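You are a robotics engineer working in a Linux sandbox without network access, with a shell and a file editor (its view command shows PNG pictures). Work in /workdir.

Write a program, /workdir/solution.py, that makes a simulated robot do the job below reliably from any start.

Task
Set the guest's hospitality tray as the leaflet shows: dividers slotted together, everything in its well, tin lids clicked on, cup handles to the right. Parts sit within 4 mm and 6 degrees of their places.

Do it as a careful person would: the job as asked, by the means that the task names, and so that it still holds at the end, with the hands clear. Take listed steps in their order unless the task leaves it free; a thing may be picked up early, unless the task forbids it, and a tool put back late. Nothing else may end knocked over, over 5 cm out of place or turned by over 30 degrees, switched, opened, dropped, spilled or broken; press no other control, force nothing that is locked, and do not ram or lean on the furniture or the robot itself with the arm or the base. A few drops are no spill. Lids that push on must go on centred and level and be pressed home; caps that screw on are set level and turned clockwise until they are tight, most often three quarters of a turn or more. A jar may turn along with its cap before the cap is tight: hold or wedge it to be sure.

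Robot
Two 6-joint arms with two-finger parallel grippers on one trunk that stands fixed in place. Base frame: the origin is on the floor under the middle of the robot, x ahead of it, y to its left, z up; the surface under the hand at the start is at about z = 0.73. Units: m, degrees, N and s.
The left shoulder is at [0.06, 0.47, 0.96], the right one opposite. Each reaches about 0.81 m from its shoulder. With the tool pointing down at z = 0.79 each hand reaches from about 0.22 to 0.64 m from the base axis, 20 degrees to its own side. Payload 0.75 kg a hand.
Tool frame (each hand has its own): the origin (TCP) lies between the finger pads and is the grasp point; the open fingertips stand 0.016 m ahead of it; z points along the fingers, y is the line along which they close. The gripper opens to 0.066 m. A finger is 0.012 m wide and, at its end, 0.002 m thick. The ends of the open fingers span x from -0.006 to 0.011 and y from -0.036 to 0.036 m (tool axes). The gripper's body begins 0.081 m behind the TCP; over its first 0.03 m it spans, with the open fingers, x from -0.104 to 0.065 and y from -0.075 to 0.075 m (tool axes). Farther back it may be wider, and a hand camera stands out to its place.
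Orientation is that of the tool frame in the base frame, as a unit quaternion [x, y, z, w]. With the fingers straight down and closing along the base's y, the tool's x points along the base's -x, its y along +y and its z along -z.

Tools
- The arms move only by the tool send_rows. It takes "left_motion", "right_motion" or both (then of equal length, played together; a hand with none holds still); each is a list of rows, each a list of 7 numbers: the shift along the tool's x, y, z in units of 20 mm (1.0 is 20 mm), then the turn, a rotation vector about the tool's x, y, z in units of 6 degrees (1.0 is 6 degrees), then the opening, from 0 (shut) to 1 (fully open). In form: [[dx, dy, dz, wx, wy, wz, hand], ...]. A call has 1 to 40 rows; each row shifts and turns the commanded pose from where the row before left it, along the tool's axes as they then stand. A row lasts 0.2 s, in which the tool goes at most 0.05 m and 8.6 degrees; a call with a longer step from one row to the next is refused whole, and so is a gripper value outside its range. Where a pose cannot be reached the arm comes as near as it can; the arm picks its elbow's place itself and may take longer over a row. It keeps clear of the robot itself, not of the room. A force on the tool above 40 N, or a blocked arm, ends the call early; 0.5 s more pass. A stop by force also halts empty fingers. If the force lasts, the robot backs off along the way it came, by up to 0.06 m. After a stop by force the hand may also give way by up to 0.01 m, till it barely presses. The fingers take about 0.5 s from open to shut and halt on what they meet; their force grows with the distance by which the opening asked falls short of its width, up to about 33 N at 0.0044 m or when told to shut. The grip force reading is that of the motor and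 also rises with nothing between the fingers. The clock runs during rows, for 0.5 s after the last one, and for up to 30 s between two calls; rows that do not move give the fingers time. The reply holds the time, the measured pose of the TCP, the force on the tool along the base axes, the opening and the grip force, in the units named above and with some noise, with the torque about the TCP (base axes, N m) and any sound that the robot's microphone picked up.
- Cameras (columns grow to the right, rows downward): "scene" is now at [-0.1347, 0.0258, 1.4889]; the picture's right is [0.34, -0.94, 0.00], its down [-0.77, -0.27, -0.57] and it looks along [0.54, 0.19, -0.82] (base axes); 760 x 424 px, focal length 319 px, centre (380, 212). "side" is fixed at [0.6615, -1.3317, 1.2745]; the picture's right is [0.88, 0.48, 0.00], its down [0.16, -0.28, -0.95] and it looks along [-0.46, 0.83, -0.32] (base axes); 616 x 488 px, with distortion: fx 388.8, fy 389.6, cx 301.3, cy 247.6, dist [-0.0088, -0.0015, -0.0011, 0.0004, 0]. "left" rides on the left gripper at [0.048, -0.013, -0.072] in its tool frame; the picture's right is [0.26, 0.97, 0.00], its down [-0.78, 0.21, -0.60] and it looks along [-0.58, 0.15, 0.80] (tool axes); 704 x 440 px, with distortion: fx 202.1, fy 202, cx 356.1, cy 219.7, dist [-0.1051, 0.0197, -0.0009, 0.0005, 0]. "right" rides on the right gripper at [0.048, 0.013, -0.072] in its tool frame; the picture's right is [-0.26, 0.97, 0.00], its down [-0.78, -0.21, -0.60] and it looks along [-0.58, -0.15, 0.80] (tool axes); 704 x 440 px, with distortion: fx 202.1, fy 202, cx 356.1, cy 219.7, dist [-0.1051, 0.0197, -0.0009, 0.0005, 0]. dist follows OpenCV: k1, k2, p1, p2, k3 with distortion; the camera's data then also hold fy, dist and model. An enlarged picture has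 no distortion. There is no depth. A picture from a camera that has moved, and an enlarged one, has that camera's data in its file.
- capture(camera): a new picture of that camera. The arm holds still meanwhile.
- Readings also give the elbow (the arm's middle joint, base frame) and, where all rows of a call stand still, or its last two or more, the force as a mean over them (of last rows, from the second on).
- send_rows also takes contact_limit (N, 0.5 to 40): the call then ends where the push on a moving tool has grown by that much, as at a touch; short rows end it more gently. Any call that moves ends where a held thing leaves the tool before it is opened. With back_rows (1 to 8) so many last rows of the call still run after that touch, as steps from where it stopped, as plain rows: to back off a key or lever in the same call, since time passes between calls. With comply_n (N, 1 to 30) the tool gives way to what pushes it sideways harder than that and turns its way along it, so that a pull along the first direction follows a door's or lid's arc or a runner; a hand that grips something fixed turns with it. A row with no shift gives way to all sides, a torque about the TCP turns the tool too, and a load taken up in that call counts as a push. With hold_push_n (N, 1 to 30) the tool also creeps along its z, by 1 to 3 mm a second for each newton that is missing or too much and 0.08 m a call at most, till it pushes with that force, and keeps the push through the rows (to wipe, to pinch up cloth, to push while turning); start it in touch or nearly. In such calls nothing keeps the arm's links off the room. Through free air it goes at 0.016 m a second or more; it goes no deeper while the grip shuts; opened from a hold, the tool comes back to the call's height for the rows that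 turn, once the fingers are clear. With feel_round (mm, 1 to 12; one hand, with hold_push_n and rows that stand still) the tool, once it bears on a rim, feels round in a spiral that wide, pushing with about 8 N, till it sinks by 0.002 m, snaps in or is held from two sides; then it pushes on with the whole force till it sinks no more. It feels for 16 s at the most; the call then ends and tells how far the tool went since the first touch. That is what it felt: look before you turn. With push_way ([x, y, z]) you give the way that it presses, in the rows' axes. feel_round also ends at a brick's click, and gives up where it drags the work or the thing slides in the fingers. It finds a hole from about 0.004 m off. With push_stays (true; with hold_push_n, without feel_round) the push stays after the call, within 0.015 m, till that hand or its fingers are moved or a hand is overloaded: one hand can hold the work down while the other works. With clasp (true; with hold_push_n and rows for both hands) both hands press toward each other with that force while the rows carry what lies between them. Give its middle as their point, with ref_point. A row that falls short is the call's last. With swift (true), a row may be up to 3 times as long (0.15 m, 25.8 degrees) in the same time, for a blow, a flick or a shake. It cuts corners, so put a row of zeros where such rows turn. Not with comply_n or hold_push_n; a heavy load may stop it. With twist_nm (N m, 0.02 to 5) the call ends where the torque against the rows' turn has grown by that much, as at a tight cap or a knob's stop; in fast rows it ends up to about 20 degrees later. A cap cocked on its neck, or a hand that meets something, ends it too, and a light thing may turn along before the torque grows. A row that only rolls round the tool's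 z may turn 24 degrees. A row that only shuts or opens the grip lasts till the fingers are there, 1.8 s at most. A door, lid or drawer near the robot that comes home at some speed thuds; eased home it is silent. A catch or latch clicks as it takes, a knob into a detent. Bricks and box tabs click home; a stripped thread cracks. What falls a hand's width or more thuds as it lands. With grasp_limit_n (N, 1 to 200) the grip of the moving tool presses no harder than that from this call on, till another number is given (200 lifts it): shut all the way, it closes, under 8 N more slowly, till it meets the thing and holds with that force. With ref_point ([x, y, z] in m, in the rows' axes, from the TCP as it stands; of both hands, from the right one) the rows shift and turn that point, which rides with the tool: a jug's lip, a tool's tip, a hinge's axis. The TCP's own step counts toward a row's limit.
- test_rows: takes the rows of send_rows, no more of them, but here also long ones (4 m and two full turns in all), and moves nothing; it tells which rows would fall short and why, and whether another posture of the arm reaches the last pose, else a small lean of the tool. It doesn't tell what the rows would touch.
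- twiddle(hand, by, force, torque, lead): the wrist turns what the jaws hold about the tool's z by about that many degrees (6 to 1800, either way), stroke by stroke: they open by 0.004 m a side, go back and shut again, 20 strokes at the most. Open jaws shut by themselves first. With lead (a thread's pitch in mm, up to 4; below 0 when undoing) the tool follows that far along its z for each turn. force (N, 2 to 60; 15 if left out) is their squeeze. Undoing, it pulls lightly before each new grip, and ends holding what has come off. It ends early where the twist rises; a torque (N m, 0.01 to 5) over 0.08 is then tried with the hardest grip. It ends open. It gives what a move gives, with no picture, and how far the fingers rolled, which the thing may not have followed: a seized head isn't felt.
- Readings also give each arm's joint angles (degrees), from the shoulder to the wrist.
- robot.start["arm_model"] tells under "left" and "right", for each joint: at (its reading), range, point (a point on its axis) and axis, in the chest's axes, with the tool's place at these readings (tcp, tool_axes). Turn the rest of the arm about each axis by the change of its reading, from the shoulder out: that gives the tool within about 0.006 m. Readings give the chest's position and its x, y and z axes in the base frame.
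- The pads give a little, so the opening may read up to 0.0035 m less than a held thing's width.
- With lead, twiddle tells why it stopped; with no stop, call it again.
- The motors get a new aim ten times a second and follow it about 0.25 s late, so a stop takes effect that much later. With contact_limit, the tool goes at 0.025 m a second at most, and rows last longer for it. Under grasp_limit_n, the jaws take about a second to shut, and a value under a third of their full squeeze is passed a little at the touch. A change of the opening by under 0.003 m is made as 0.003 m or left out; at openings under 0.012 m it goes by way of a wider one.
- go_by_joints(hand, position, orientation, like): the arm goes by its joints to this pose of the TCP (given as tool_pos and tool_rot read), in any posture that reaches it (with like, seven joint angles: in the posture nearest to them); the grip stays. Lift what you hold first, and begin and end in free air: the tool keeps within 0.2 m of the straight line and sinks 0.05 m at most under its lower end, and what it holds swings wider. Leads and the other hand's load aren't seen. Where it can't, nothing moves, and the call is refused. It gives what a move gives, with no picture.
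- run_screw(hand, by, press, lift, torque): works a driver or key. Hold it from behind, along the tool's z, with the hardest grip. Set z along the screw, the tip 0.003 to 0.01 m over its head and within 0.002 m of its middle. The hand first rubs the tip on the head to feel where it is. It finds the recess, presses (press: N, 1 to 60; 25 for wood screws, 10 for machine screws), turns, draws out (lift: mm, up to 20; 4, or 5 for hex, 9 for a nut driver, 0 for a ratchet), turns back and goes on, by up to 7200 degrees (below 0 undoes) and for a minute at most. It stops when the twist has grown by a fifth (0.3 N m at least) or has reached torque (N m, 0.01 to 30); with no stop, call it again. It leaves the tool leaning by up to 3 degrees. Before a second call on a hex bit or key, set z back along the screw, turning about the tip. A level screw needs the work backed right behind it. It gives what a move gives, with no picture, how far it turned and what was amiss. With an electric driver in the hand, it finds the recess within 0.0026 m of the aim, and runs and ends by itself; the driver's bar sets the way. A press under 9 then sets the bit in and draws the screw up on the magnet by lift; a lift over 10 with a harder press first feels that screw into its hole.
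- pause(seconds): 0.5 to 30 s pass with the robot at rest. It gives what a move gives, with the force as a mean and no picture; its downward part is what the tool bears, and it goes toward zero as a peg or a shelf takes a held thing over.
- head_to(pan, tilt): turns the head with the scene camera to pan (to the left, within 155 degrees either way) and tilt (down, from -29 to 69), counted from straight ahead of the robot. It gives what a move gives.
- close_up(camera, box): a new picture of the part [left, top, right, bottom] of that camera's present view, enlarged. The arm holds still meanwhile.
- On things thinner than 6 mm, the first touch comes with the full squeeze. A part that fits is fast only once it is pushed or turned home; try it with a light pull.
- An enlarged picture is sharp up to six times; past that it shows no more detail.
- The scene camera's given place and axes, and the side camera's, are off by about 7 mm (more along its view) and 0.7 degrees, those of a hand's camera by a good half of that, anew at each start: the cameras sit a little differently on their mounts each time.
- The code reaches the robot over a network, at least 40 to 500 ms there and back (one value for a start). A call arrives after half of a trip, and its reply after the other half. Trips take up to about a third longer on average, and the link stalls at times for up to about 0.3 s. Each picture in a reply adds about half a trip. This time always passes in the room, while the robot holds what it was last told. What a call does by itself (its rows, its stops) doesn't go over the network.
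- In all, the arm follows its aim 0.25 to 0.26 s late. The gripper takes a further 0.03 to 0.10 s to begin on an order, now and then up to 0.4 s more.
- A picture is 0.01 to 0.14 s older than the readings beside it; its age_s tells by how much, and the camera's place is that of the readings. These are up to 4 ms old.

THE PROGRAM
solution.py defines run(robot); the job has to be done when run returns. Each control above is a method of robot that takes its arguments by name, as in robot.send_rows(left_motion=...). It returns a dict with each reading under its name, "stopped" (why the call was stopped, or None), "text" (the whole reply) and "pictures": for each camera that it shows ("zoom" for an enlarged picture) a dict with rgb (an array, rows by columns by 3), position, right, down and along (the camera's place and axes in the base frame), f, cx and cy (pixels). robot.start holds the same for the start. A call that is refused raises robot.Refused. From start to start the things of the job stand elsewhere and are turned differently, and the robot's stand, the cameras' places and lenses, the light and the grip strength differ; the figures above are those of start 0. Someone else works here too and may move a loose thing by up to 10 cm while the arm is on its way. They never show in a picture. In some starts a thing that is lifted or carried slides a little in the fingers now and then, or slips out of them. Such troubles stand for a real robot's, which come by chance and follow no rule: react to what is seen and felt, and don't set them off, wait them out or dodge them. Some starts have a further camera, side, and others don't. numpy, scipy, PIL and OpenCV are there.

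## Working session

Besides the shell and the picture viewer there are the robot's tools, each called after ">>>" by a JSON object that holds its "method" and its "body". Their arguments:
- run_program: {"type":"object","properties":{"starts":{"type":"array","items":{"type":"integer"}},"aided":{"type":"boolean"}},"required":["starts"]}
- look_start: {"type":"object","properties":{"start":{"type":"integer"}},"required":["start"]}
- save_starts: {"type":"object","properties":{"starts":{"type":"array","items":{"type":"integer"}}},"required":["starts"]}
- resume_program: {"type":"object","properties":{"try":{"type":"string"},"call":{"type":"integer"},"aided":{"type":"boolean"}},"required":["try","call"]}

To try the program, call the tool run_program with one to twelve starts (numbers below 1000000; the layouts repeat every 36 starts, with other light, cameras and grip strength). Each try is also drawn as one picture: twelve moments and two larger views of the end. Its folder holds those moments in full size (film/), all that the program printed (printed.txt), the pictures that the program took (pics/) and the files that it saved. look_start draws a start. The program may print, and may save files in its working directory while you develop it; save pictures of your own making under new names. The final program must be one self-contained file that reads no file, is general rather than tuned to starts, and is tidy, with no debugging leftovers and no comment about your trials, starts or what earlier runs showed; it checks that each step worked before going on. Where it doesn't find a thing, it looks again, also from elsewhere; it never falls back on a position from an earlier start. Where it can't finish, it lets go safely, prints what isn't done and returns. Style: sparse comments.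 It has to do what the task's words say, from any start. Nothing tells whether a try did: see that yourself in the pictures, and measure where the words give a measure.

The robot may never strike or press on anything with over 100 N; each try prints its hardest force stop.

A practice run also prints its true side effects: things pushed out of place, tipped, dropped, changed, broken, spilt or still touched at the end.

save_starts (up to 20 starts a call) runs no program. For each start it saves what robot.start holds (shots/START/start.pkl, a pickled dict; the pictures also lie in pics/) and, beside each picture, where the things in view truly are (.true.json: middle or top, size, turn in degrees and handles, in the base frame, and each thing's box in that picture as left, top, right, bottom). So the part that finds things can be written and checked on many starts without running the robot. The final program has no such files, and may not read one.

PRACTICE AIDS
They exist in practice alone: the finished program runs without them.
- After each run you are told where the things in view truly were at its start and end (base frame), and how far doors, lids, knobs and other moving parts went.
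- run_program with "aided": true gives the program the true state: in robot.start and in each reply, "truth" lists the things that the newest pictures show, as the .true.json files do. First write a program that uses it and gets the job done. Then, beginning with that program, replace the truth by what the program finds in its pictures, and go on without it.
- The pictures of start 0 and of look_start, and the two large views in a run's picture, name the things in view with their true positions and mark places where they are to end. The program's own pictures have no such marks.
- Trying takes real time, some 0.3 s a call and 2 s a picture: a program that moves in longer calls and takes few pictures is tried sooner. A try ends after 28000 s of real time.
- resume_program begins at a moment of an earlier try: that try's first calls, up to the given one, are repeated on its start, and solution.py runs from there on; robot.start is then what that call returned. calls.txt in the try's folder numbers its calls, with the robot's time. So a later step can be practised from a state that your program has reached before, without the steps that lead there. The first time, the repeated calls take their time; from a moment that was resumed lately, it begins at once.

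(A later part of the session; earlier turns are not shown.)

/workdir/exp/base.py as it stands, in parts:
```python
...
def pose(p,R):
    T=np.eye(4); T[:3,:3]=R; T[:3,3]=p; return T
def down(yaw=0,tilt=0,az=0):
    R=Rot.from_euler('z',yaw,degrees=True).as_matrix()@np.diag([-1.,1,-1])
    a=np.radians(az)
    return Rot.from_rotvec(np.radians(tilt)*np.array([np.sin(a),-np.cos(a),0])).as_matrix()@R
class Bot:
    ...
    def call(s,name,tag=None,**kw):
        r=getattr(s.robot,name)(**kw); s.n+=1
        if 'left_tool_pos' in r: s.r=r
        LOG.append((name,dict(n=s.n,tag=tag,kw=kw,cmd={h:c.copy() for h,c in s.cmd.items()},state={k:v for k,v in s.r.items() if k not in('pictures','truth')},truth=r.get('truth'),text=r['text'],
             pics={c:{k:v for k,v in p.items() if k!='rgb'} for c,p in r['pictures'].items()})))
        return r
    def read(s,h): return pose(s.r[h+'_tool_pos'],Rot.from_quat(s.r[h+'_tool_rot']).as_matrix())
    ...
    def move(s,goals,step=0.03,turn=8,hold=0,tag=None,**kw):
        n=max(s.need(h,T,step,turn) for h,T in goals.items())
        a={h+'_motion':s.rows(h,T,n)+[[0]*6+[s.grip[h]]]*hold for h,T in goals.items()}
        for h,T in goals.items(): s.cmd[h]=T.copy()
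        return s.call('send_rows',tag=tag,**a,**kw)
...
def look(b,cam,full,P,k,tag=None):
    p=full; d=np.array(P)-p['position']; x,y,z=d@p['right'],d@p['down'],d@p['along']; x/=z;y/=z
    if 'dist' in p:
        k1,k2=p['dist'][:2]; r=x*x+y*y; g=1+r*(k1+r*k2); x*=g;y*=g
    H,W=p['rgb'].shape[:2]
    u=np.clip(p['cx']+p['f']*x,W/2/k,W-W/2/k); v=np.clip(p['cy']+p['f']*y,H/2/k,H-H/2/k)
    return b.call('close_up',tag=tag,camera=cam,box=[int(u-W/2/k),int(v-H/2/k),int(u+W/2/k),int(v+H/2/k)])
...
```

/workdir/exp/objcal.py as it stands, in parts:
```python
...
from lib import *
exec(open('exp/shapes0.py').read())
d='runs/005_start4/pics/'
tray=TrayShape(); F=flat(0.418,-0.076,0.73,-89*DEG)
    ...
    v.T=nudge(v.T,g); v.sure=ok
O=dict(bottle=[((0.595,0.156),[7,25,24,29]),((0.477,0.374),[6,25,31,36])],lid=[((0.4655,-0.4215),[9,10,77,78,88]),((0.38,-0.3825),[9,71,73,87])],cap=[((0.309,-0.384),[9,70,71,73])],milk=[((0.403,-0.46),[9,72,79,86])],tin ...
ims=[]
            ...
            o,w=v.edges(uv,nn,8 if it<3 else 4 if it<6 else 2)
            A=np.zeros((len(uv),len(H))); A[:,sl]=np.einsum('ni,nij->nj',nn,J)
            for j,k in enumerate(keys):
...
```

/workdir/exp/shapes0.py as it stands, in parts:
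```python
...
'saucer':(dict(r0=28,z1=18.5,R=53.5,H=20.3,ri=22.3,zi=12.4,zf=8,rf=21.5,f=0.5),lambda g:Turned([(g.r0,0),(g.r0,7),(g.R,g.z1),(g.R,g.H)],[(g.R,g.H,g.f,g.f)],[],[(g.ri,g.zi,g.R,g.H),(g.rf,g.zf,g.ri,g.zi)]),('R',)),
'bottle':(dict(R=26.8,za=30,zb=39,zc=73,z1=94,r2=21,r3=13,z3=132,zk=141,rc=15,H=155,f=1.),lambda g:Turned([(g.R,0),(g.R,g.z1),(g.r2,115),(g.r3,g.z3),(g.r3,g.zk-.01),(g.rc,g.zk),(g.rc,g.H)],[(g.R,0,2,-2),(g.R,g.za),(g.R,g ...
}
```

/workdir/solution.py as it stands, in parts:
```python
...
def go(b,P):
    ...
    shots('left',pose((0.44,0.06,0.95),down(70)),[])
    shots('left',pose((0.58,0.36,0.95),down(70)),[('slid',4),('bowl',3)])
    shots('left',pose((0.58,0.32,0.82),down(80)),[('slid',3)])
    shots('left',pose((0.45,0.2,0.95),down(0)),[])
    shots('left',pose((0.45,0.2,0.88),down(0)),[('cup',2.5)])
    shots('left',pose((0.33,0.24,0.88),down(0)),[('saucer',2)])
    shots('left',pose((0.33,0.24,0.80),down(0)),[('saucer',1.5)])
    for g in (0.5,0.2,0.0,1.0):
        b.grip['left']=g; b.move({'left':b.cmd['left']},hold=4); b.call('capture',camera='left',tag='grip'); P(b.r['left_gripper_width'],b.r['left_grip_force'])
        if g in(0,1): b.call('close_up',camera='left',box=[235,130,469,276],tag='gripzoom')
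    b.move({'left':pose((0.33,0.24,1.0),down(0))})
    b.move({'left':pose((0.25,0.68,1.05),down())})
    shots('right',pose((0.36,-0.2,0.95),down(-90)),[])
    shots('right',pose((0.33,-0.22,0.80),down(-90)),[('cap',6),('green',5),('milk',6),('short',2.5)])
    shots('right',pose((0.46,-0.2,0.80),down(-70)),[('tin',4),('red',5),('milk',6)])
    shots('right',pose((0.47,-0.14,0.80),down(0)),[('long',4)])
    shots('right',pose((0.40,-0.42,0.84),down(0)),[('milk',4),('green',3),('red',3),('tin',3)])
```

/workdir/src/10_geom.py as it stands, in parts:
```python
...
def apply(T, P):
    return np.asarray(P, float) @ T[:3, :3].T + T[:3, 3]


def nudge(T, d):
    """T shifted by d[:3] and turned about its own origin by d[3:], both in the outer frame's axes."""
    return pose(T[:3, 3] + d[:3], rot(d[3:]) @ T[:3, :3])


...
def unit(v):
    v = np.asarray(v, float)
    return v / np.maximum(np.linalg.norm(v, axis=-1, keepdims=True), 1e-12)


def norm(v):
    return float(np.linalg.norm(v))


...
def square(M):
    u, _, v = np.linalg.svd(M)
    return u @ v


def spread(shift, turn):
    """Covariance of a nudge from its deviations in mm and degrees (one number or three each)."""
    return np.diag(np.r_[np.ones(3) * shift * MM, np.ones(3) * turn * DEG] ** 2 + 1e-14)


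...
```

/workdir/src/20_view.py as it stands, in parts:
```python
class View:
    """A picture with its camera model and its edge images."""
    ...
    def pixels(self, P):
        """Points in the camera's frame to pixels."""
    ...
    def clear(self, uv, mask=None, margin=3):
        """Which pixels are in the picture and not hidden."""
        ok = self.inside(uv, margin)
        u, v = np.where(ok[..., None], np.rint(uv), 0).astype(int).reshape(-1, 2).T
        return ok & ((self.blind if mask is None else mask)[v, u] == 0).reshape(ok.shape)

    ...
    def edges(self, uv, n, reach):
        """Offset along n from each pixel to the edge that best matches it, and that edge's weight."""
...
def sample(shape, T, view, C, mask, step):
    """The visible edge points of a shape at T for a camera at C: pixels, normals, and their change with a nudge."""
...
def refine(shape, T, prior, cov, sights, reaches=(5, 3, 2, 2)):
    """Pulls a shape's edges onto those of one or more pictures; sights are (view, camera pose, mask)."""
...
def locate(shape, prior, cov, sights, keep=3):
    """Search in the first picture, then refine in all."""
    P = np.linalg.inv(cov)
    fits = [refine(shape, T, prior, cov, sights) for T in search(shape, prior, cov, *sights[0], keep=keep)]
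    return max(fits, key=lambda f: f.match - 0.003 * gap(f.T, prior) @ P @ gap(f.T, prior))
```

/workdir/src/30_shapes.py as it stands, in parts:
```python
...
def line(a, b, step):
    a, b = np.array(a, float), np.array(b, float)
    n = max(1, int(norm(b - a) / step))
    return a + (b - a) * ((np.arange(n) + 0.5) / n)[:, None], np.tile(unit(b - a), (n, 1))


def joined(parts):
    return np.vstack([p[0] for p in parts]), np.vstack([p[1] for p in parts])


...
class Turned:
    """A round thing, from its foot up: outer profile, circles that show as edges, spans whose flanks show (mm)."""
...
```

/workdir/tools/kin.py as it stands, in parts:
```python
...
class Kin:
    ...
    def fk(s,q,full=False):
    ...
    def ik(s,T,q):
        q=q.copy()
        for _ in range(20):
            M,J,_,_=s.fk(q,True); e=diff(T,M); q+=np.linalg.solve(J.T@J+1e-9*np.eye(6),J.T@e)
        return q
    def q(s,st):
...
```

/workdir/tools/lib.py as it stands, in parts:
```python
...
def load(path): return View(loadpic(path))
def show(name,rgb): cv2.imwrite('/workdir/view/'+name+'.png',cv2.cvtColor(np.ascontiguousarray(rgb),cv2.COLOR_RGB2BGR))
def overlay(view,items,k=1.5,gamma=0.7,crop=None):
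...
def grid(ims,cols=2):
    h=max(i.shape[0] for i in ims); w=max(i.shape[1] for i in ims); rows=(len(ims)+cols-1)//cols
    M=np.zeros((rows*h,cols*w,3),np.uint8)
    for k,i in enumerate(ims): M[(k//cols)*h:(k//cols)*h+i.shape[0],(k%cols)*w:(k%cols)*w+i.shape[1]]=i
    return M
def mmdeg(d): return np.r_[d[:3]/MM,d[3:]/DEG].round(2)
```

View /workdir/view/a.png

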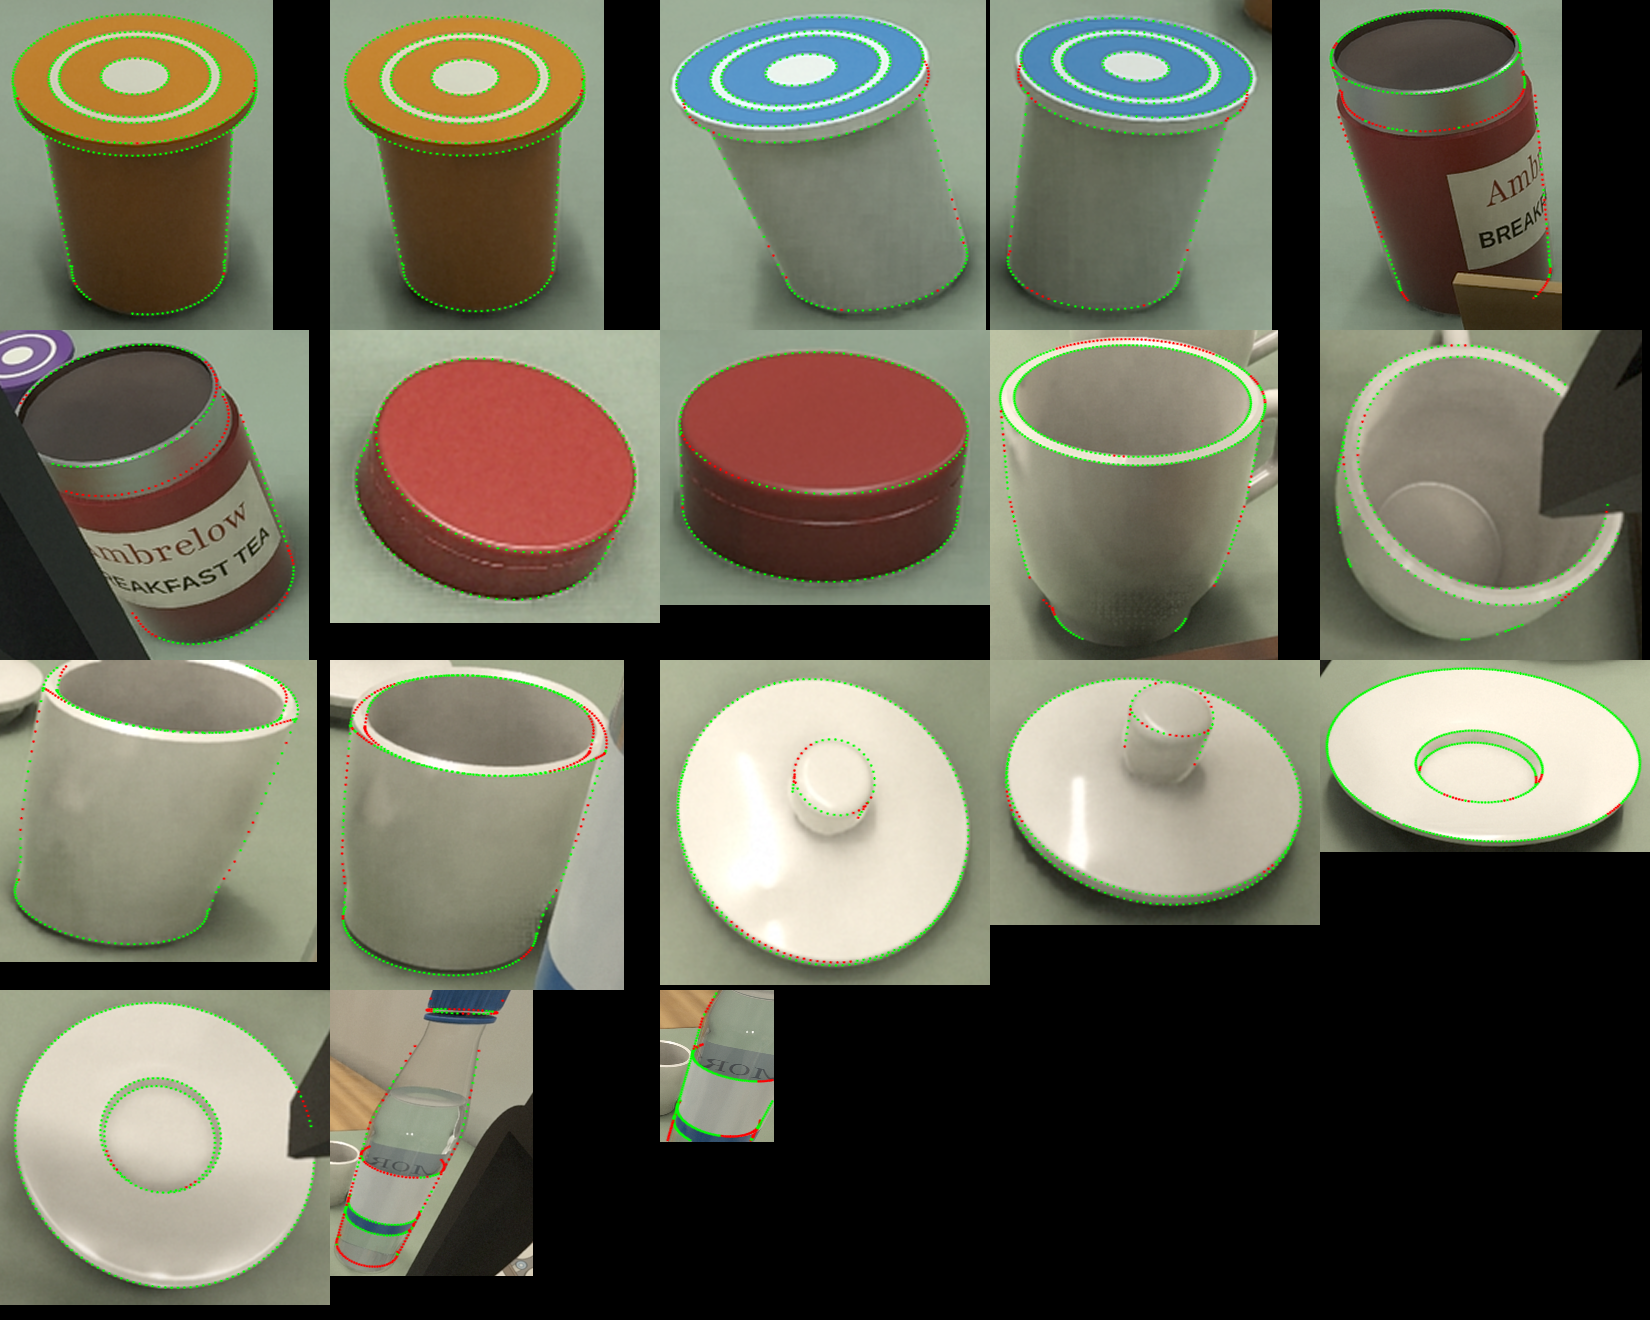

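```bash
cd /workdir; python3 - <<'EOF'
s=open('exp/shapes0.py').read().split('\n')
for i,l in enumerate(s):
    if l.startswith("'tin'"): s[i]="'tin':(dict(R=24,z1=50,rn=22.3,H=60,r0=24,f=0.5,z2=50,ri=21.5),lambda g:Turned([(g.R,0),(g.R,g.z1),(g.rn,g.z1+.01),(g.rn,g.H)],[(g.R,0,.5,-.5),(g.rn,g.z1+.02),(g.rn,g.H,g.f,g.f)],[(1,48),(53,59)]),('R',)),"
    if l.startswith("'bowl'"): s[i]="'bowl':(dict(r0=24,r1=24.3,r2=26.2,r3=27.3,R=28,H=46,ri=24.9),lambda g:Turned([(g.r0,0),(g.r1,7),(g.r2,15),(g.r3,27),(g.R,g.H)],[(g.r0,0),(g.R,g.H),(g.ri,g.H)],[(1,44)]),('R',)),"
    if l.startswith("'cup'"): s[i]="'cup':(dict(r0=19.5,r1=20.5,r2=24.8,r3=26.9,r4=28.8,R=29.3,H=56,ri=26.2),lambda g:Turned([(g.r0,0),(g.r1,5),(g.r2,11),(g.r3,20),(g.r4,35),(g.R,g.H)],[(g.r0,0),(g.R,g.H),(g.ri,g.H)],[(6,54)]),('H',)),"
    if l.startswith("'milk'"): s[i]="'milk':(dict(r0=12.3,r1=13.8,z1=24.5,R=16,rb=15.3,H=26.5,a=11.28,b=9.9,c=4.45),lambda g:Turned([(g.r0,0),(g.r1,g.z1-.01),(g.R,g.z1),(g.R,g.H)],[(g.r0,0),(g.R,g.z1),(g.rb,g.H),(g.a,g.H),(g.b,g.H),(g.c,g.H)],[(1,22)]),('a',)),"
    if l.startswith("'bottle'"): s[i]=l.replace("za=30,zb=39,zc=73","za=30,zb=38.5,zc=71.5").replace("z3=132,zk=141,rc=15,H=155","z3=128,zk=137,rc=15,H=152")
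open('exp/shapes0.py','w').write('\n'.join(s))
EOF
sed -i 's/((0.595,0.156)/((0.592,0.159)/; s/((0.477,0.374)/((0.478,0.375)/' exp/objcal.py
python3 exp/objcal.py milk tin cup bowl bottle | tail -n +18
python3 - <<'EOF'
import sys; sys.path.insert(0,'tools')
from lib import *
d='runs/005_start4/pics/'
ims=[]
for n in [60,52,58,61]:
    im=load(d+'%03d_%s.png'%(n,'zoom' if n in(58,61) else 'left')).rgb.copy(); im=(255*(im/255.)**0.5).astype(np.uint8)
    for x in range(0,704,50): cv2.putText(im,str(x),(x,10),0,0.3,(255,255,0)); cv2.line(im,(x,0),(x,4),(255,255,0))
    for y in range(50,440,50): cv2.putText(im,str(y),(5,y),0,0.3,(255,255,0)); cv2.line(im,(0,y),(4,y),(255,255,0))
    ims.append(im)
show('a',grid(ims,2))
EOF
```

```text
milk {'r0': 12.3, 'r1': 13.73, 'z1': 23.76, 'R': 15.32, 'rb': 15.35, 'H': 25.77, 'a': 11.2, 'b': 9.88, 'c': 4.43}
   9 True 0.96 229 0.35 [ 1.01 -0.57  0.37  0.04  0.06]
   72 True 0.92 358 0.25 [ 0.97 -0.65  1.29 -0.   -0.02]
   79 True 0.91 344 0.26 [ 0.95 -0.7   1.34  0.04  0.06]
   86 True 0.94 448 0.21 [ 1.02 -0.53  0.6   0.03 -0.04]
tin {'R': 23.78, 'z1': 49.68, 'rn': 22.35, 'H': 59.59, 'r0': 24.0, 'f': 2.18, 'z2': 50.0, 'ri': 21.5}
   10 True 0.82 189 0.47 [ 0.51 -0.27  0.32 -0.05 -0.01]
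   77 True 0.75 226 0.33 [ 0.73  0.06  0.46 -0.17  0.14]
   89 True 0.85 167 0.39 [ 0.09 -0.82  0.29 -0.02  0.15]
   10 True 0.85 114 0.39 [ 0.66  0.03  0.25 -0.05 -0.07]
   85 True 0.94 65 0.37 [0.45 0.25 0.08 0.   0.  ]
cup {'r0': 18.5, 'r1': 20.55, 'r2': 24.76, 'r3': 26.83, 'r4': 29.02, 'R': 29.49, 'H': 55.86, 'ri': 26.33}
   7 True 0.95 259 0.2 [ 0.21  0.08  0.12  0.   -0.  ]
   21 True 0.76 340 0.29 [0.65 0.11 0.09 0.09 0.07]
   43 True 0.95 207 0.19 [ 0.38  0.09 -0.08  0.05 -0.03]
   29 True 0.94 81 0.55 [ 0.31 -0.02  0.34  0.02 -0.01]
   7 True 0.97 294 0.19 [-0.31  0.12 -0.05  0.03 -0.07]
   24 True 0.58 175 0.28 [-0.17  0.06 -0.16  0.1   0.07]
   21 True 0.64 205 0.27 [-0.23  0.19  0.19  0.11  0.05]
bowl {'r0': 23.93, 'r1': 24.29, 'r2': 26.17, 'r3': 27.08, 'R': 28.02, 'H': 44.68, 'ri': 24.86}
   7 True 0.9 262 0.24 [ 0.36  0.2   0.2   0.03 -0.02]
   21 True 0.75 193 0.28 [-0.07  0.76  0.99  0.09  0.04]
   24 True 0.72 294 0.26 [-0.33  0.59  0.55  0.11  0.08]
   33 False 0.94 188 0.14 [ 1.97 -0.62  2.41 -0.24 -0.1 ]
bottle {'R': 27.33, 'za': 34.34, 'zb': 43.31, 'zc': 76.28, 'z1': 94.96, 'r2': 19.1, 'r3': 14.18, 'z3': 128.48, 'zk': 139.37, 'rc': 15.43, 'H': 151.93, 'f': 0.59}
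   7 True 0.85 324 0.43 [-0.75 -5.04 -0.18 -0.02 -0.06]
   25 True 0.55 154 0.45 [-1.75  0.84  0.67 -0.03 -0.03]
   24 True 0.69 197 0.4 [-4.92 -1.32  2.89  0.2   0.39]
   29 True 0.49 24 0.33 [-11.71  10.05  -0.05  -0.07  -0.07]
   6 True 0.86 393 0.44 [ 2.56  0.75 -0.15  0.02 -0.06]
   25 True 0.39 73 0.46 [-2.95 -3.62 -1.29  0.05 -0.01]
   31 False 0.75 106 0.48 [-0.24 -2.26  2.84 -0.2  -0.61]
   36 False 0.64 64 0.46 [-2.78 -0.63  3.02  0.27 -0.27]
```

View /workdir/view/a.png

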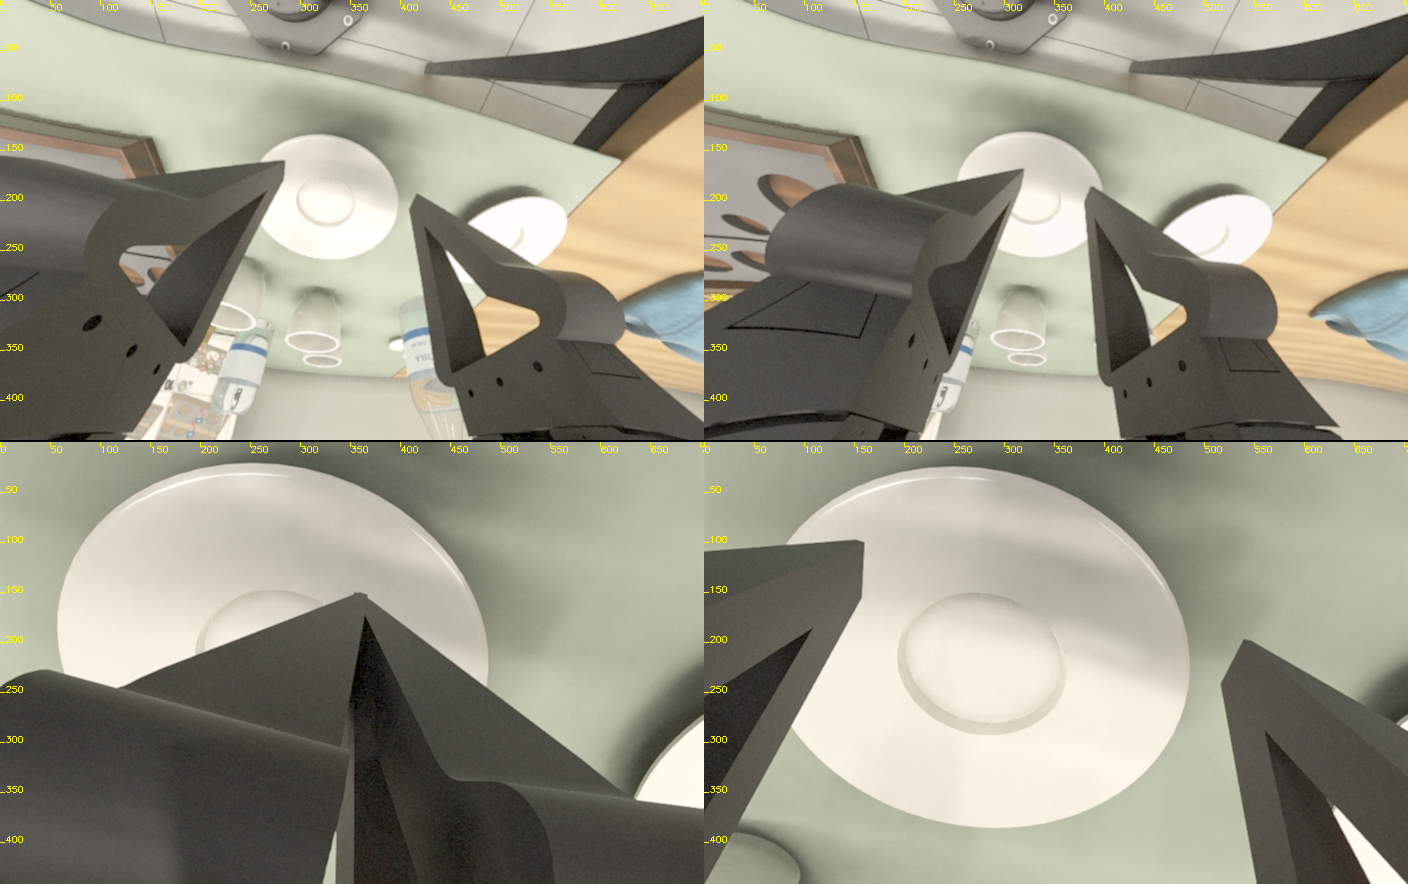

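```bash
cd /workdir; cat > exp/fingcal.py <<'EOF'
import sys,time; sys.path.insert(0,'tools')
from lib import *
from scipy.optimize import least_squares
def toolpose(st,h): return pose(st[h+'_tool_pos'],Rotation.from_quat(st[h+'_tool_rot']).as_matrix())
M={}
for h in('left','right'):
    Ms=[]
    for s in range(36):
        st=pickle.load(open(f'shots/{s}/start.pkl','rb')); v=View(st['pictures'][h]); Ms.append(inv(toolpose(st,h))@v.told)
    Ms=np.array(Ms); M[h]=pose(Ms[:,:3,3].mean(0),square(Ms[:,:3,:3].mean(0))); print(h,Ms[:,:3,3].std(0)*1000,Ms[:,:3,:3].std(0).max(),M[h])
    print([ (round(pickle.load(open(f'shots/{s}/start.pkl','rb'))['pictures'][h]['f']),pickle.load(open(f'shots/{s}/start.pkl','rb'))['pictures'][h]['rgb'].shape[1]) for s in range(8)])
v=load('runs/005_start4/pics/060_left.png')
def tri(obs,C=M['left']):
    def f(p): return np.concatenate([v.pixels(apply(inv(C),np.array([p[0],s*(w/2+p[1]),p[2]])*MM))-uv for s,w,uv in obs])
    r=least_squares(f,[0,0,0]); return r.x.round(1),np.abs(r.fun).max().round(1)
print('A',tri([(-1,66,(284,161)),(1,66,(416,194)),(-1,33,(319,169)),(1,33,(387,186))]))
print('B',tri([(-1,66,(284,180)),(1,66,(410,209)),(-1,33,(318,188)),(1,33,(381,201))]))
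print('C',tri([(-1,66,(187,358)),(1,66,(437,380)),(-1,33,(250,368)),(1,33,(396,378))]))
print('D',tri([(-1,66,(130,179)),(1,66,(520,267)),(-1,33,(190,194)),(1,33,(478,261))]))
for o in [[(1,66,(575,275)),(1,33,(535,270))],[(1,66,(610,300)),(1,33,(565,292))],[(1,66,(625,338)),(1,33,(573,343))],[(1,66,(455,392)),(1,33,(410,388)),(-1,66,(165,370)),(-1,33,(238,377))]]: print(tri(o))
EOF
python3 exp/fingcal.py
```

```text
left [0.5135 0.4766 0.2282] 0.0010325138312343776 [[ 0.2554 -0.776  -0.5767  0.0483]
 [ 0.9668  0.2049  0.1526 -0.0128]
 [-0.0003 -0.5965  0.8026 -0.0717]
 [ 0.      0.      0.      1.    ]]
[(202, 704), (202, 704), (202, 704), (202, 704), (202, 704), (202, 704), (202, 704), (202, 704)]
right [0.8262 0.704  0.3324] 0.0010346435712521962 [[-0.2566 -0.7756 -0.5767  0.0483]
 [ 0.9665 -0.2056 -0.1535  0.0127]
 [ 0.0005 -0.5968  0.8024 -0.0727]
 [ 0.      0.      0.      1.    ]]
[(202, 704), (202, 704), (202, 704), (202, 704), (202, 704), (202, 704), (202, 704), (202, 704)]
A (array([-1. ,  5.8, 37.1]), np.float64(4.6))
B (array([-9.4,  3.9, 31.3]), np.float64(4.1))
C (array([-40.1,  13.4, -50.2]), np.float64(11.2))
D (array([  1.3,  46. , -13.8]), np.float64(14.5))
(array([ 21.3,  28.3, -39.5]), np.float64(1.2))
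(array([ 22.9,  28.7, -48.1]), np.float64(0.5))
(array([ 16.9,  30.2, -55.8]), np.float64(5.4))
(array([-31.4,  14.4, -55.9]), np.float64(12.5))
```

```bash
cd /workdir; cat > exp/fingcal.py <<'EOF'
import sys,time; sys.path.insert(0,'tools')
from lib import *
def toolpose(st,h): return pose(st[h+'_tool_pos'],Rotation.from_quat(st[h+'_tool_rot']).as_matrix())
g=dict(ax=6.,ay=0.,az=16.,bx=-6.,by=0.,bz=16.,cx=-15.,cy=0.,dx=10.,dy=19.,ey=1.5)
class Fing:
    size=0.03
    def __init__(s,w): s.w=w
    def outline(s,eye,step):
        out=[]
        for k in(-1,1):
            P=lambda x,y,z: np.array([x,k*(s.w/2/MM+y),z])*MM
            A,B,C,D,E=P(g['ax'],g['ay'],g['az']),P(g['bx'],g['by'],g['bz']),P(g['cx'],g['cy'],-15),P(g['dx'],g['dy'],-8),P(g['ax'],g['ey'],g['az'])
            for a,b,n in((A,B,10),(B,C,20),(E,D,20)):
                t=np.linspace(0.12,0.9,n)[:,None]; out.append((a+(b-a)*t,np.tile(unit(b-a),(n,1))))
        return joined(out)
S=[]
for h in('left','right'):
    for s in range(36):
        st=pickle.load(open(f'shots/{s}/start.pkl','rb')); v=View(st['pictures'][h]); S.append([h,s,[(v,st[h+'_gripper_width'])],inv(toolpose(st,h))@v.told,np.eye(4)])
d='runs/005_start4/pics/'
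S.append(['left',-1,[(load(d+n+'.png'),w) for n,w in(('060_left',.066),('052_left',.033),('054_left',.0129),('061_zoom',.066),('050_zoom',.066))],S[4][3],np.eye(4)])
# manual start for the line directions
from scipy.optimize import least_squares
v=S[-1][2][0][0]; C=S[-1][3]
obs={'A':[(-1,66,(284,161)),(1,66,(416,194)),(-1,33,(319,169)),(1,33,(387,186))],'B':[(-1,66,(284,180)),(1,66,(410,209)),(-1,33,(318,188)),(1,33,(381,201))],
'C':[(-1,66,(187,358)),(1,66,(437,380)),(-1,33,(250,368)),(1,33,(396,378))],'D':[(-1,66,(130,179)),(1,66,(520,267)),(-1,33,(190,194)),(1,33,(478,261))],
'F':[(1,66,(575,275)),(1,33,(535,270))],'G':[(1,66,(610,300)),(1,33,(565,292))],'H':[(1,66,(625,338)),(1,33,(573,343))],'I':[(1,66,(455,392)),(1,33,(410,388)),(-1,66,(165,370)),(-1,33,(238,377))]}
def f(x):
    r=[x[:3]/3,(x[3:6]-[6,0.5,16])*2]
    for i,o in enumerate(obs.values()):
        p=x[3+3*i:6+3*i]
        r+=[v.pixels(apply(inv(C),(np.array([p[0],s*(w/2+p[1]),p[2]])+x[:3])*MM))-uv for s,w,uv in o]
    return np.concatenate(r)
x=least_squares(f,np.zeros(27)).x; print(x.reshape(-1,3).round(1),np.abs(f(x)).max()); X=x.reshape(-1,3)
g['bx'],g['by'],g['bz']=X[2]
c=X[2]+(X[3]-X[2])*(-15-X[2][2])/(X[3][2]-X[2][2]); g['cx'],g['cy']=c[:2]
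c=X[1]+(X[4]-X[1])*(-8-X[1][2])/(X[4][2]-X[1][2]); g['dx'],g['dy']=c[:2]
cov=spread(2.5,0.25); keys=list(g); g0=dict(g)
for rep in range(2):
    for e in S:
        sh=Fing(e[2][0][1]); fit=locate(sh,np.eye(4),cov,[(e[2][0][0],e[3],None)]); e[4]=fit.T
    for it in range(6):
        H=np.zeros((len(keys)+6*len(S),)*2); b=np.zeros(len(H))
        for i,(h,s,vs,C,T) in enumerate(S):
            sl=slice(len(keys)+6*i,len(keys)+6*i+6); Pi=np.linalg.inv(cov); H[sl,sl]+=Pi; b[sl]-=Pi@gap(T,np.eye(4))
            for v,w in vs:
                sh=Fing(w); tc=inv(C)@T; P,t=sh.outline(0,0); ok=v.clear(v.pixels(apply(tc,P)))
                uv,nn,J=sample(sh,T,v,C,None,0); o,wt=v.edges(uv,nn,4 if it<3 else 2)
                A=np.zeros((len(uv),len(H))); A[:,sl]=np.einsum('ni,nij->nj',nn,J)
                for j,k in enumerate(keys):
                    g[k]+=1e-5; P2,_=sh.outline(0,0); g[k]-=1e-5
                    A[:,j]=((v.pixels(apply(tc,P2))[ok]-uv)*nn).sum(1)/1e-5
                k=wt/(1+(o/(2 if it<3 else 0.7))**2)**2*(3 if s<0 else 1)
                H+=A.T@(A*k[:,None]); b+=A.T@(k*o)
        for j,k in enumerate(keys): H[j,j]+=0.3; b[j]+=0.3*(g0[k]-g[k])
        dd=np.linalg.solve(H,b)
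        for j,k in enumerate(keys): g[k]+=dd[j]
        for i,e in enumerate(S): e[4]=nudge(e[4],dd[len(keys)+6*i:len(keys)+6*i+6])
    print({k:round(float(v),2) for k,v in g.items()})
R=[]
for h,s,vs,C,T in S:
    fit=refine(Fing(vs[0][1]),T,np.eye(4),cov,[(vs[0][0],C,None)],(2,)); R.append([fit.match,fit.rms,*mmdeg(gap(fit.T,np.eye(4)))])
R=np.array(R); print(R[:36].mean(0),R[:36].std(0),R[36:72].mean(0),R[36:72].std(0),R[-1],R[4],np.sort(R[:,0]).round(2),np.sqrt(np.diag(fit.cov))[:3]*1000,sep='\n')
e=S[-1]
show('a',grid([overlay(v,[(Fing(w),e[4],e[3],None)],1.0) for v,w in e[2][1:4]]+[overlay(S[40][2][0][0],[(Fing(0.066),S[40][4],S[40][3],None)],1.0)]))
EOF
python3 exp/fingcal.py
```

```text
[[  2.   -4.5   0.4]
 [  6.1   0.   16. ]
 [  0.1  -2.1   9.8]
 [-23.8   5.2 -55.3]
 [  9.1  30.4 -26.7]
 [ 19.   32.3 -40.1]
 [ 20.7  32.6 -48.6]
 [ 14.6  34.2 -56.4]
 [-17.    6.  -59.7]] 6.993820325060483
{'ax': 7.83, 'ay': 0.27, 'az': 16.69, 'bx': -1.69, 'by': 0.08, 'bz': 16.25, 'cx': -12.94, 'cy': 3.2, 'dx': 12.91, 'dy': 12.7, 'ey': 2.28}
{'ax': 7.79, 'ay': 0.26, 'az': 16.73, 'bx': -1.71, 'by': 0.08, 'bz': 16.32, 'cx': -12.99, 'cy': 3.21, 'dx': 12.88, 'dy': 12.79, 'ey': 2.39}
[ 0.9706  0.1795  0.0344  0.0056  1.4342 -0.0503  0.0011  0.1172]
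[0.0222 0.0442 3.025  2.7623 4.3366 0.0851 0.0212 0.1332]
[ 0.9636  0.172   0.0419 -0.3278 -1.0917  0.0311 -0.0031 -0.0592]
[0.0271 0.0491 3.1748 3.1921 4.8042 0.1057 0.0213 0.1712]
[ 1.     0.178 -0.5   -3.74   1.49  -0.08  -0.     0.28 ]
[ 0.99    0.2128 -0.48   -3.66    1.54   -0.12   -0.      0.33  ]
[0.89 0.91 0.91 0.92 0.92 0.93 0.93 0.93 0.93 0.94 0.94 0.94 0.94 0.94 0.94 0.95 0.95 0.95 0.95 0.95 0.96 0.96 0.96 0.96 0.96 0.96 0.97 0.97 0.97 0.97 0.97 0.97 0.97 0.97 0.97 0.97 0.97 0.97 0.97
 0.98 0.98 0.98 0.98 0.98 0.98 0.98 0.98 0.98 0.98 0.98 0.98 0.98 0.98 0.98 0.99 0.99 0.99 0.99 0.99 0.99 0.99 0.99 0.99 0.99 1.   1.   1.   1.   1.   1.   1.   1.   1.  ]
[0.1095 0.1106 0.2865]
```

View /workdir/view/a.png

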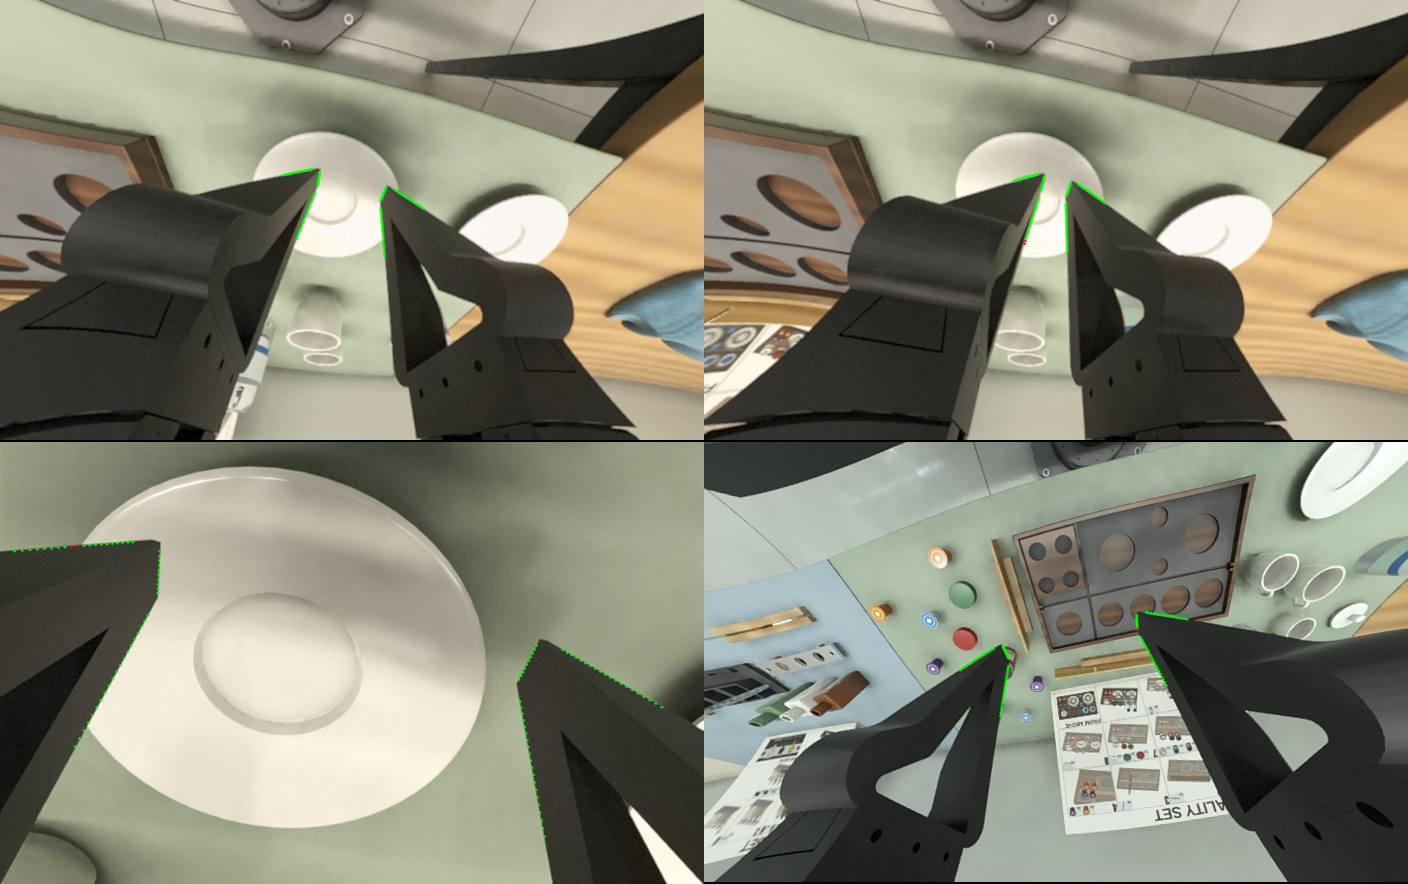

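```bash
cd /workdir
cat exp/base.py - > solution.py <<'EOF'
def rot(a,t):
    K=np.array([[0,-a[2],a[1]],[a[2],0,-a[0]],[-a[1],a[0],0]]); return np.eye(3)+np.sin(t)*K+(1-np.cos(t))*K@K
def diff(A,B): return np.r_[A[:3,3]-B[:3,3],Rot.from_matrix(A[:3,:3]@B[:3,:3].T).as_rotvec()]
EOF
sed -n '/^class Kin/,/^def diff/p' tools/kin.py | head -n -1 >> solution.py
cat >> solution.py <<'EOF'
def go(b,P):
    tr=[t for t in b.robot.start['truth'] if t['name']=='hospitality tray'][0]; x0,y0,_=tr['centre']
    park={'left':pose((0.25,0.68,1.05),down()),'right':pose((0.25,-0.68,1.05),down())}
    b.move(park)
    b.call('head_to',pan=float(np.degrees(np.arctan2(y0,x0+0.15))),tilt=52)
    p=b.call('capture',camera='scene')['pictures']['scene']
    look(b,'scene',p,(x0,y0,0.74),4,'tray')
    for dy in (-0.35,0.35):
        look(b,'scene',p,(x0+0.08,y0+dy,0.76),3,'side')
    look(b,'scene',p,(x0+0.3,y0,0.85),5,'leaflet')
    rng=np.random.default_rng(0)
    for h,sg in (('right',-1),('left',1)):
        K=Kin(b.robot.start,h)
        b.move({h:pose((0.36,sg*0.1,1.05),down())})
        b.move({h:pose((x0-0.03,y0+sg*0.08,0.84),down())},hold=2)
        qc=K.ik(b.cmd[h],K.q(b.r)); amp=np.radians([0.9,2.0,1.3,0.9,0.9,0.9])
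        n=14
        for t in list(range(1,n+1))+list(range(n-1,-n-1,-1))+list(range(-n+1,n+1)):
            b.move({h:K.fk(qc+amp*t/n)},hold=1,tag='stair_'+h)
            if t in(n,-n,0): b.call('capture',camera=h,tag='stairpic')
        for i in range(14):
            while True:
                Q=np.array([x0+rng.uniform(-0.08,0.05),y0+sg*rng.uniform(-0.12,0.16),rng.uniform(0.81,0.9)])
                d=Q[:2]-(0.06,sg*0.47); r=np.linalg.norm(d); tilt=0 if r<0.56 else min(35,(r-0.56)*330)
                if r<0.67: break
            b.move({h:pose(Q,down(rng.choice([0,0,0,-45,45,-80,80]),tilt,np.degrees(np.arctan2(d[1],d[0]))))},hold=2,tag='field')
            b.call('capture',camera=h,tag='field')
        b.move({h:pose((0.36,sg*0.1,1.05),down())})
        b.move({h:park[h]})
EOF
```

```text
(no output)
```

>>> {"method": "run_program", "body": {"starts": [2,9,13], "aided": true}}

```text
start 2: the program ran to its end; ended at 271 s after 221 calls; force stops 0; side effects: none; picture: runs/006_start2/film.png
truly, at the start (base frame, m): hospitality tray middle [0.385, 0.016, 0.743], turned 95.0 degrees; long divider middle [0.578, 0.011, 0.751], turned -89.0 degrees; short divider middle [0.411, -0.208, 0.751], turned -2.0 degrees; strong coffee capsule middle [0.286, -0.276, 0.744], turned 117.0 degrees; strong coffee capsule middle [0.706, -0.25, 0.744], turned 98.0 degrees; mild coffee capsule middle [0.607, -0.265, 0.744], turned 56.0 degrees; mild coffee capsule middle [0.403, -0.267, 0.744], turned 24.0 degrees; milk portion middle [0.304, -0.348, 0.743], turned 27.0 degrees; milk portion middle [0.366, -0.334, 0.743], turned 3.0 degrees; green tea tin middle [0.538, -0.423, 0.76], turned -68.0 degrees; breakfast tea tin middle [0.532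, -0.327, 0.76], turned 75.0 degrees; sugar bowl middle [0.619, 0.478, 0.753], turned 124.0 degrees; sugar bowl lid middle [0.456, 0.461, 0.744], turned -148.0 degrees; saucer middle [0.35, 0.296, 0.74], turned -89.0 degrees; coffee cup middle [0.483, 0.262, 0.758], turned 10.0 degrees; saucer middle [0.341, 0.465, 0.74], turned -89.0 degrees
truly, at the end (base frame, m): hospitality tray middle [0.385, 0.016, 0.743], turned 95.0 degrees; long divider middle [0.578, 0.011, 0.751], turned -89.0 degrees; short divider middle [0.411, -0.208, 0.751], turned -2.0 degrees; strong coffee capsule middle [0.286, -0.276, 0.744], turned 117.0 degrees; strong coffee capsule middle [0.706, -0.25, 0.744], turned 98.0 degrees; mild coffee capsule middle [0.607, -0.265, 0.744], turned 56.0 degrees; mild coffee capsule middle [0.403, -0.267, 0.744], turned 24.0 degrees; milk portion middle [0.304, -0.348, 0.743], turned 27.0 degrees; milk portion middle [0.366, -0.334, 0.743], turned 3.0 degrees; green tea tin middle [0.538, -0.423, 0.76], turned -68.0 degrees; breakfast tea tin middle [0.532, -0.327, 0.76], turned 75.0 degrees; sugar bowl middle [0.619, 0.478, 0.753], turned 124.0 degrees; sugar bowl lid middle [0.456, 0.461, 0.744], turned -148.0 degrees; saucer middle [0.35, 0.296, 0.74], turned -89.0 degrees; coffee cup middle [0.483, 0.262, 0.758], turned 10.0 degrees; saucer middle [0.341, 0.465, 0.74], turned -89.0 degrees

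start 9: the program ran to its end; ended at 337 s after 221 calls; force stops 0; side effects: none; picture: runs/006_start9/film.png
truly, at the start (base frame, m): hospitality tray middle [0.352, -0.043, 0.743], turned -91.0 degrees; long divider middle [0.523, -0.04, 0.751], turned -85.0 degrees; short divider middle [0.363, -0.257, 0.751], turned 0.0 degrees; strong coffee capsule middle [0.323, -0.324, 0.744], turned 48.0 degrees; strong coffee capsule middle [0.315, -0.427, 0.744], turned 104.0 degrees; mild coffee capsule middle [0.698, -0.316, 0.744], turned 174.0 degrees; mild coffee capsule middle [0.58, -0.278, 0.744], turned 13.0 degrees; milk portion middle [0.606, -0.439, 0.743], turned 122.0 degrees; milk portion middle [0.654, -0.247, 0.743], turned 121.0 degrees; green tea tin middle [0.52, -0.392, 0.76], turned -86.0 degrees; breakfast tea tin middle [0.486, -0.318, 0.76], turned -79.0 degrees; sugar bowl middle [0.646, 0.352, 0.753], turned -106.0 degrees; sugar bowl lid middle [0.528, 0.444, 0.744], turned -52.0 degrees; saucer middle [0.284, 0.263, 0.74], turned -83.0 degrees; coffee cup middle [0.43, 0.196, 0.758], turned -2.0 degrees; saucer middle [0.293, 0.412, 0.74], turned 64.0 degrees
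truly, at the end (base frame, m): hospitality tray middle [0.352, -0.043, 0.743], turned -91.0 degrees; long divider middle [0.523, -0.04, 0.751], turned -85.0 degrees; short divider middle [0.363, -0.257, 0.751], turned 0.0 degrees; strong coffee capsule middle [0.323, -0.324, 0.744], turned 48.0 degrees; strong coffee capsule middle [0.315, -0.427, 0.744], turned 104.0 degrees; mild coffee capsule middle [0.698, -0.316, 0.744], turned 174.0 degrees; mild coffee capsule middle [0.58, -0.278, 0.744], turned 13.0 degrees; milk portion middle [0.606, -0.439, 0.743], turned 122.0 degrees; milk portion middle [0.654, -0.247, 0.743], turned 121.0 degrees; green tea tin middle [0.52, -0.392, 0.76], turned -86.0 degrees; breakfast tea tin middle [0.486, -0.318, 0.76], turned -79.0 degrees; sugar bowl middle [0.646, 0.352, 0.753], turned -106.0 degrees; sugar bowl lid middle [0.528, 0.444, 0.744], turned -52.0 degrees; saucer middle [0.284, 0.263, 0.74], turned -83.0 degrees; coffee cup middle [0.43, 0.196, 0.758], turned -2.0 degrees; saucer middle [0.293, 0.412, 0.74], turned 64.0 degrees

start 13: the program ran to its end; ended at 261 s after 221 calls; force stops 0; side effects: none; picture: runs/006_start13/film.png
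truly, at the start (base frame, m): hospitality tray middle [0.361, 0.018, 0.743], turned -91.0 degrees; long divider middle [0.535, 0.005, 0.751], turned -79.0 degrees; short divider middle [0.363, -0.207, 0.751], turned 0.0 degrees; strong coffee capsule middle [0.33, -0.3, 0.744], turned -81.0 degrees; strong coffee capsule middle [0.29, -0.396, 0.744], turned 69.0 degrees; mild coffee capsule middle [0.376, -0.426, 0.744], turned -150.0 degrees; mild coffee capsule middle [0.273, -0.262, 0.744], turned -146.0 degrees; milk portion middle [0.4, -0.355, 0.743], turned -119.0 degrees; milk portion middle [0.622, -0.273, 0.743], turned 15.0 degrees; green tea tin middle [0.466, -0.357, 0.76], turned -105.0 degrees; breakfast tea tin middle [0.478, -0.252, 0.76], turned -91.0 degrees; sugar bowl middle [0.532, 0.451, 0.753], turned -135.0 degrees; sugar bowl lid middle [0.411, 0.497, 0.744], turned -172.0 degrees; saucer middle [0.294, 0.288, 0.74], turned -75.0 degrees; coffee cup middle [0.431, 0.265, 0.758], turned 4.0 degrees; saucer middle [0.248, 0.476, 0.74], turned 117.0 degrees
truly, at the end (base frame, m): hospitality tray middle [0.361, 0.018, 0.743], turned -91.0 degrees; long divider middle [0.535, 0.005, 0.751], turned -79.0 degrees; short divider middle [0.363, -0.207, 0.751], turned 0.0 degrees; strong coffee capsule middle [0.33, -0.3, 0.744], turned -81.0 degrees; strong coffee capsule middle [0.29, -0.396, 0.744], turned 69.0 degrees; mild coffee capsule middle [0.376, -0.426, 0.744], turned -150.0 degrees; mild coffee capsule middle [0.273, -0.262, 0.744], turned -146.0 degrees; milk portion middle [0.4, -0.355, 0.743], turned -119.0 degrees; milk portion middle [0.622, -0.273, 0.743], turned 15.0 degrees; green tea tin middle [0.466, -0.357, 0.76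], turned -105.0 degrees; breakfast tea tin middle [0.478, -0.252, 0.76], turned -91.0 degrees; sugar bowl middle [0.532, 0.451, 0.753], turned -135.0 degrees; sugar bowl lid middle [0.411, 0.497, 0.744], turned -172.0 degrees; saucer middle [0.294, 0.288, 0.74], turned -75.0 degrees; coffee cup middle [0.431, 0.265, 0.758], turned 4.0 degrees; saucer middle [0.248, 0.476, 0.74], turned 117.0 degrees
```

```bash
cd /workdir; ls -d runs/*
```

```text
runs/003_start4
runs/004_start4
runs/005_start4
runs/006_start13
runs/006_start2
runs/006_start9
```

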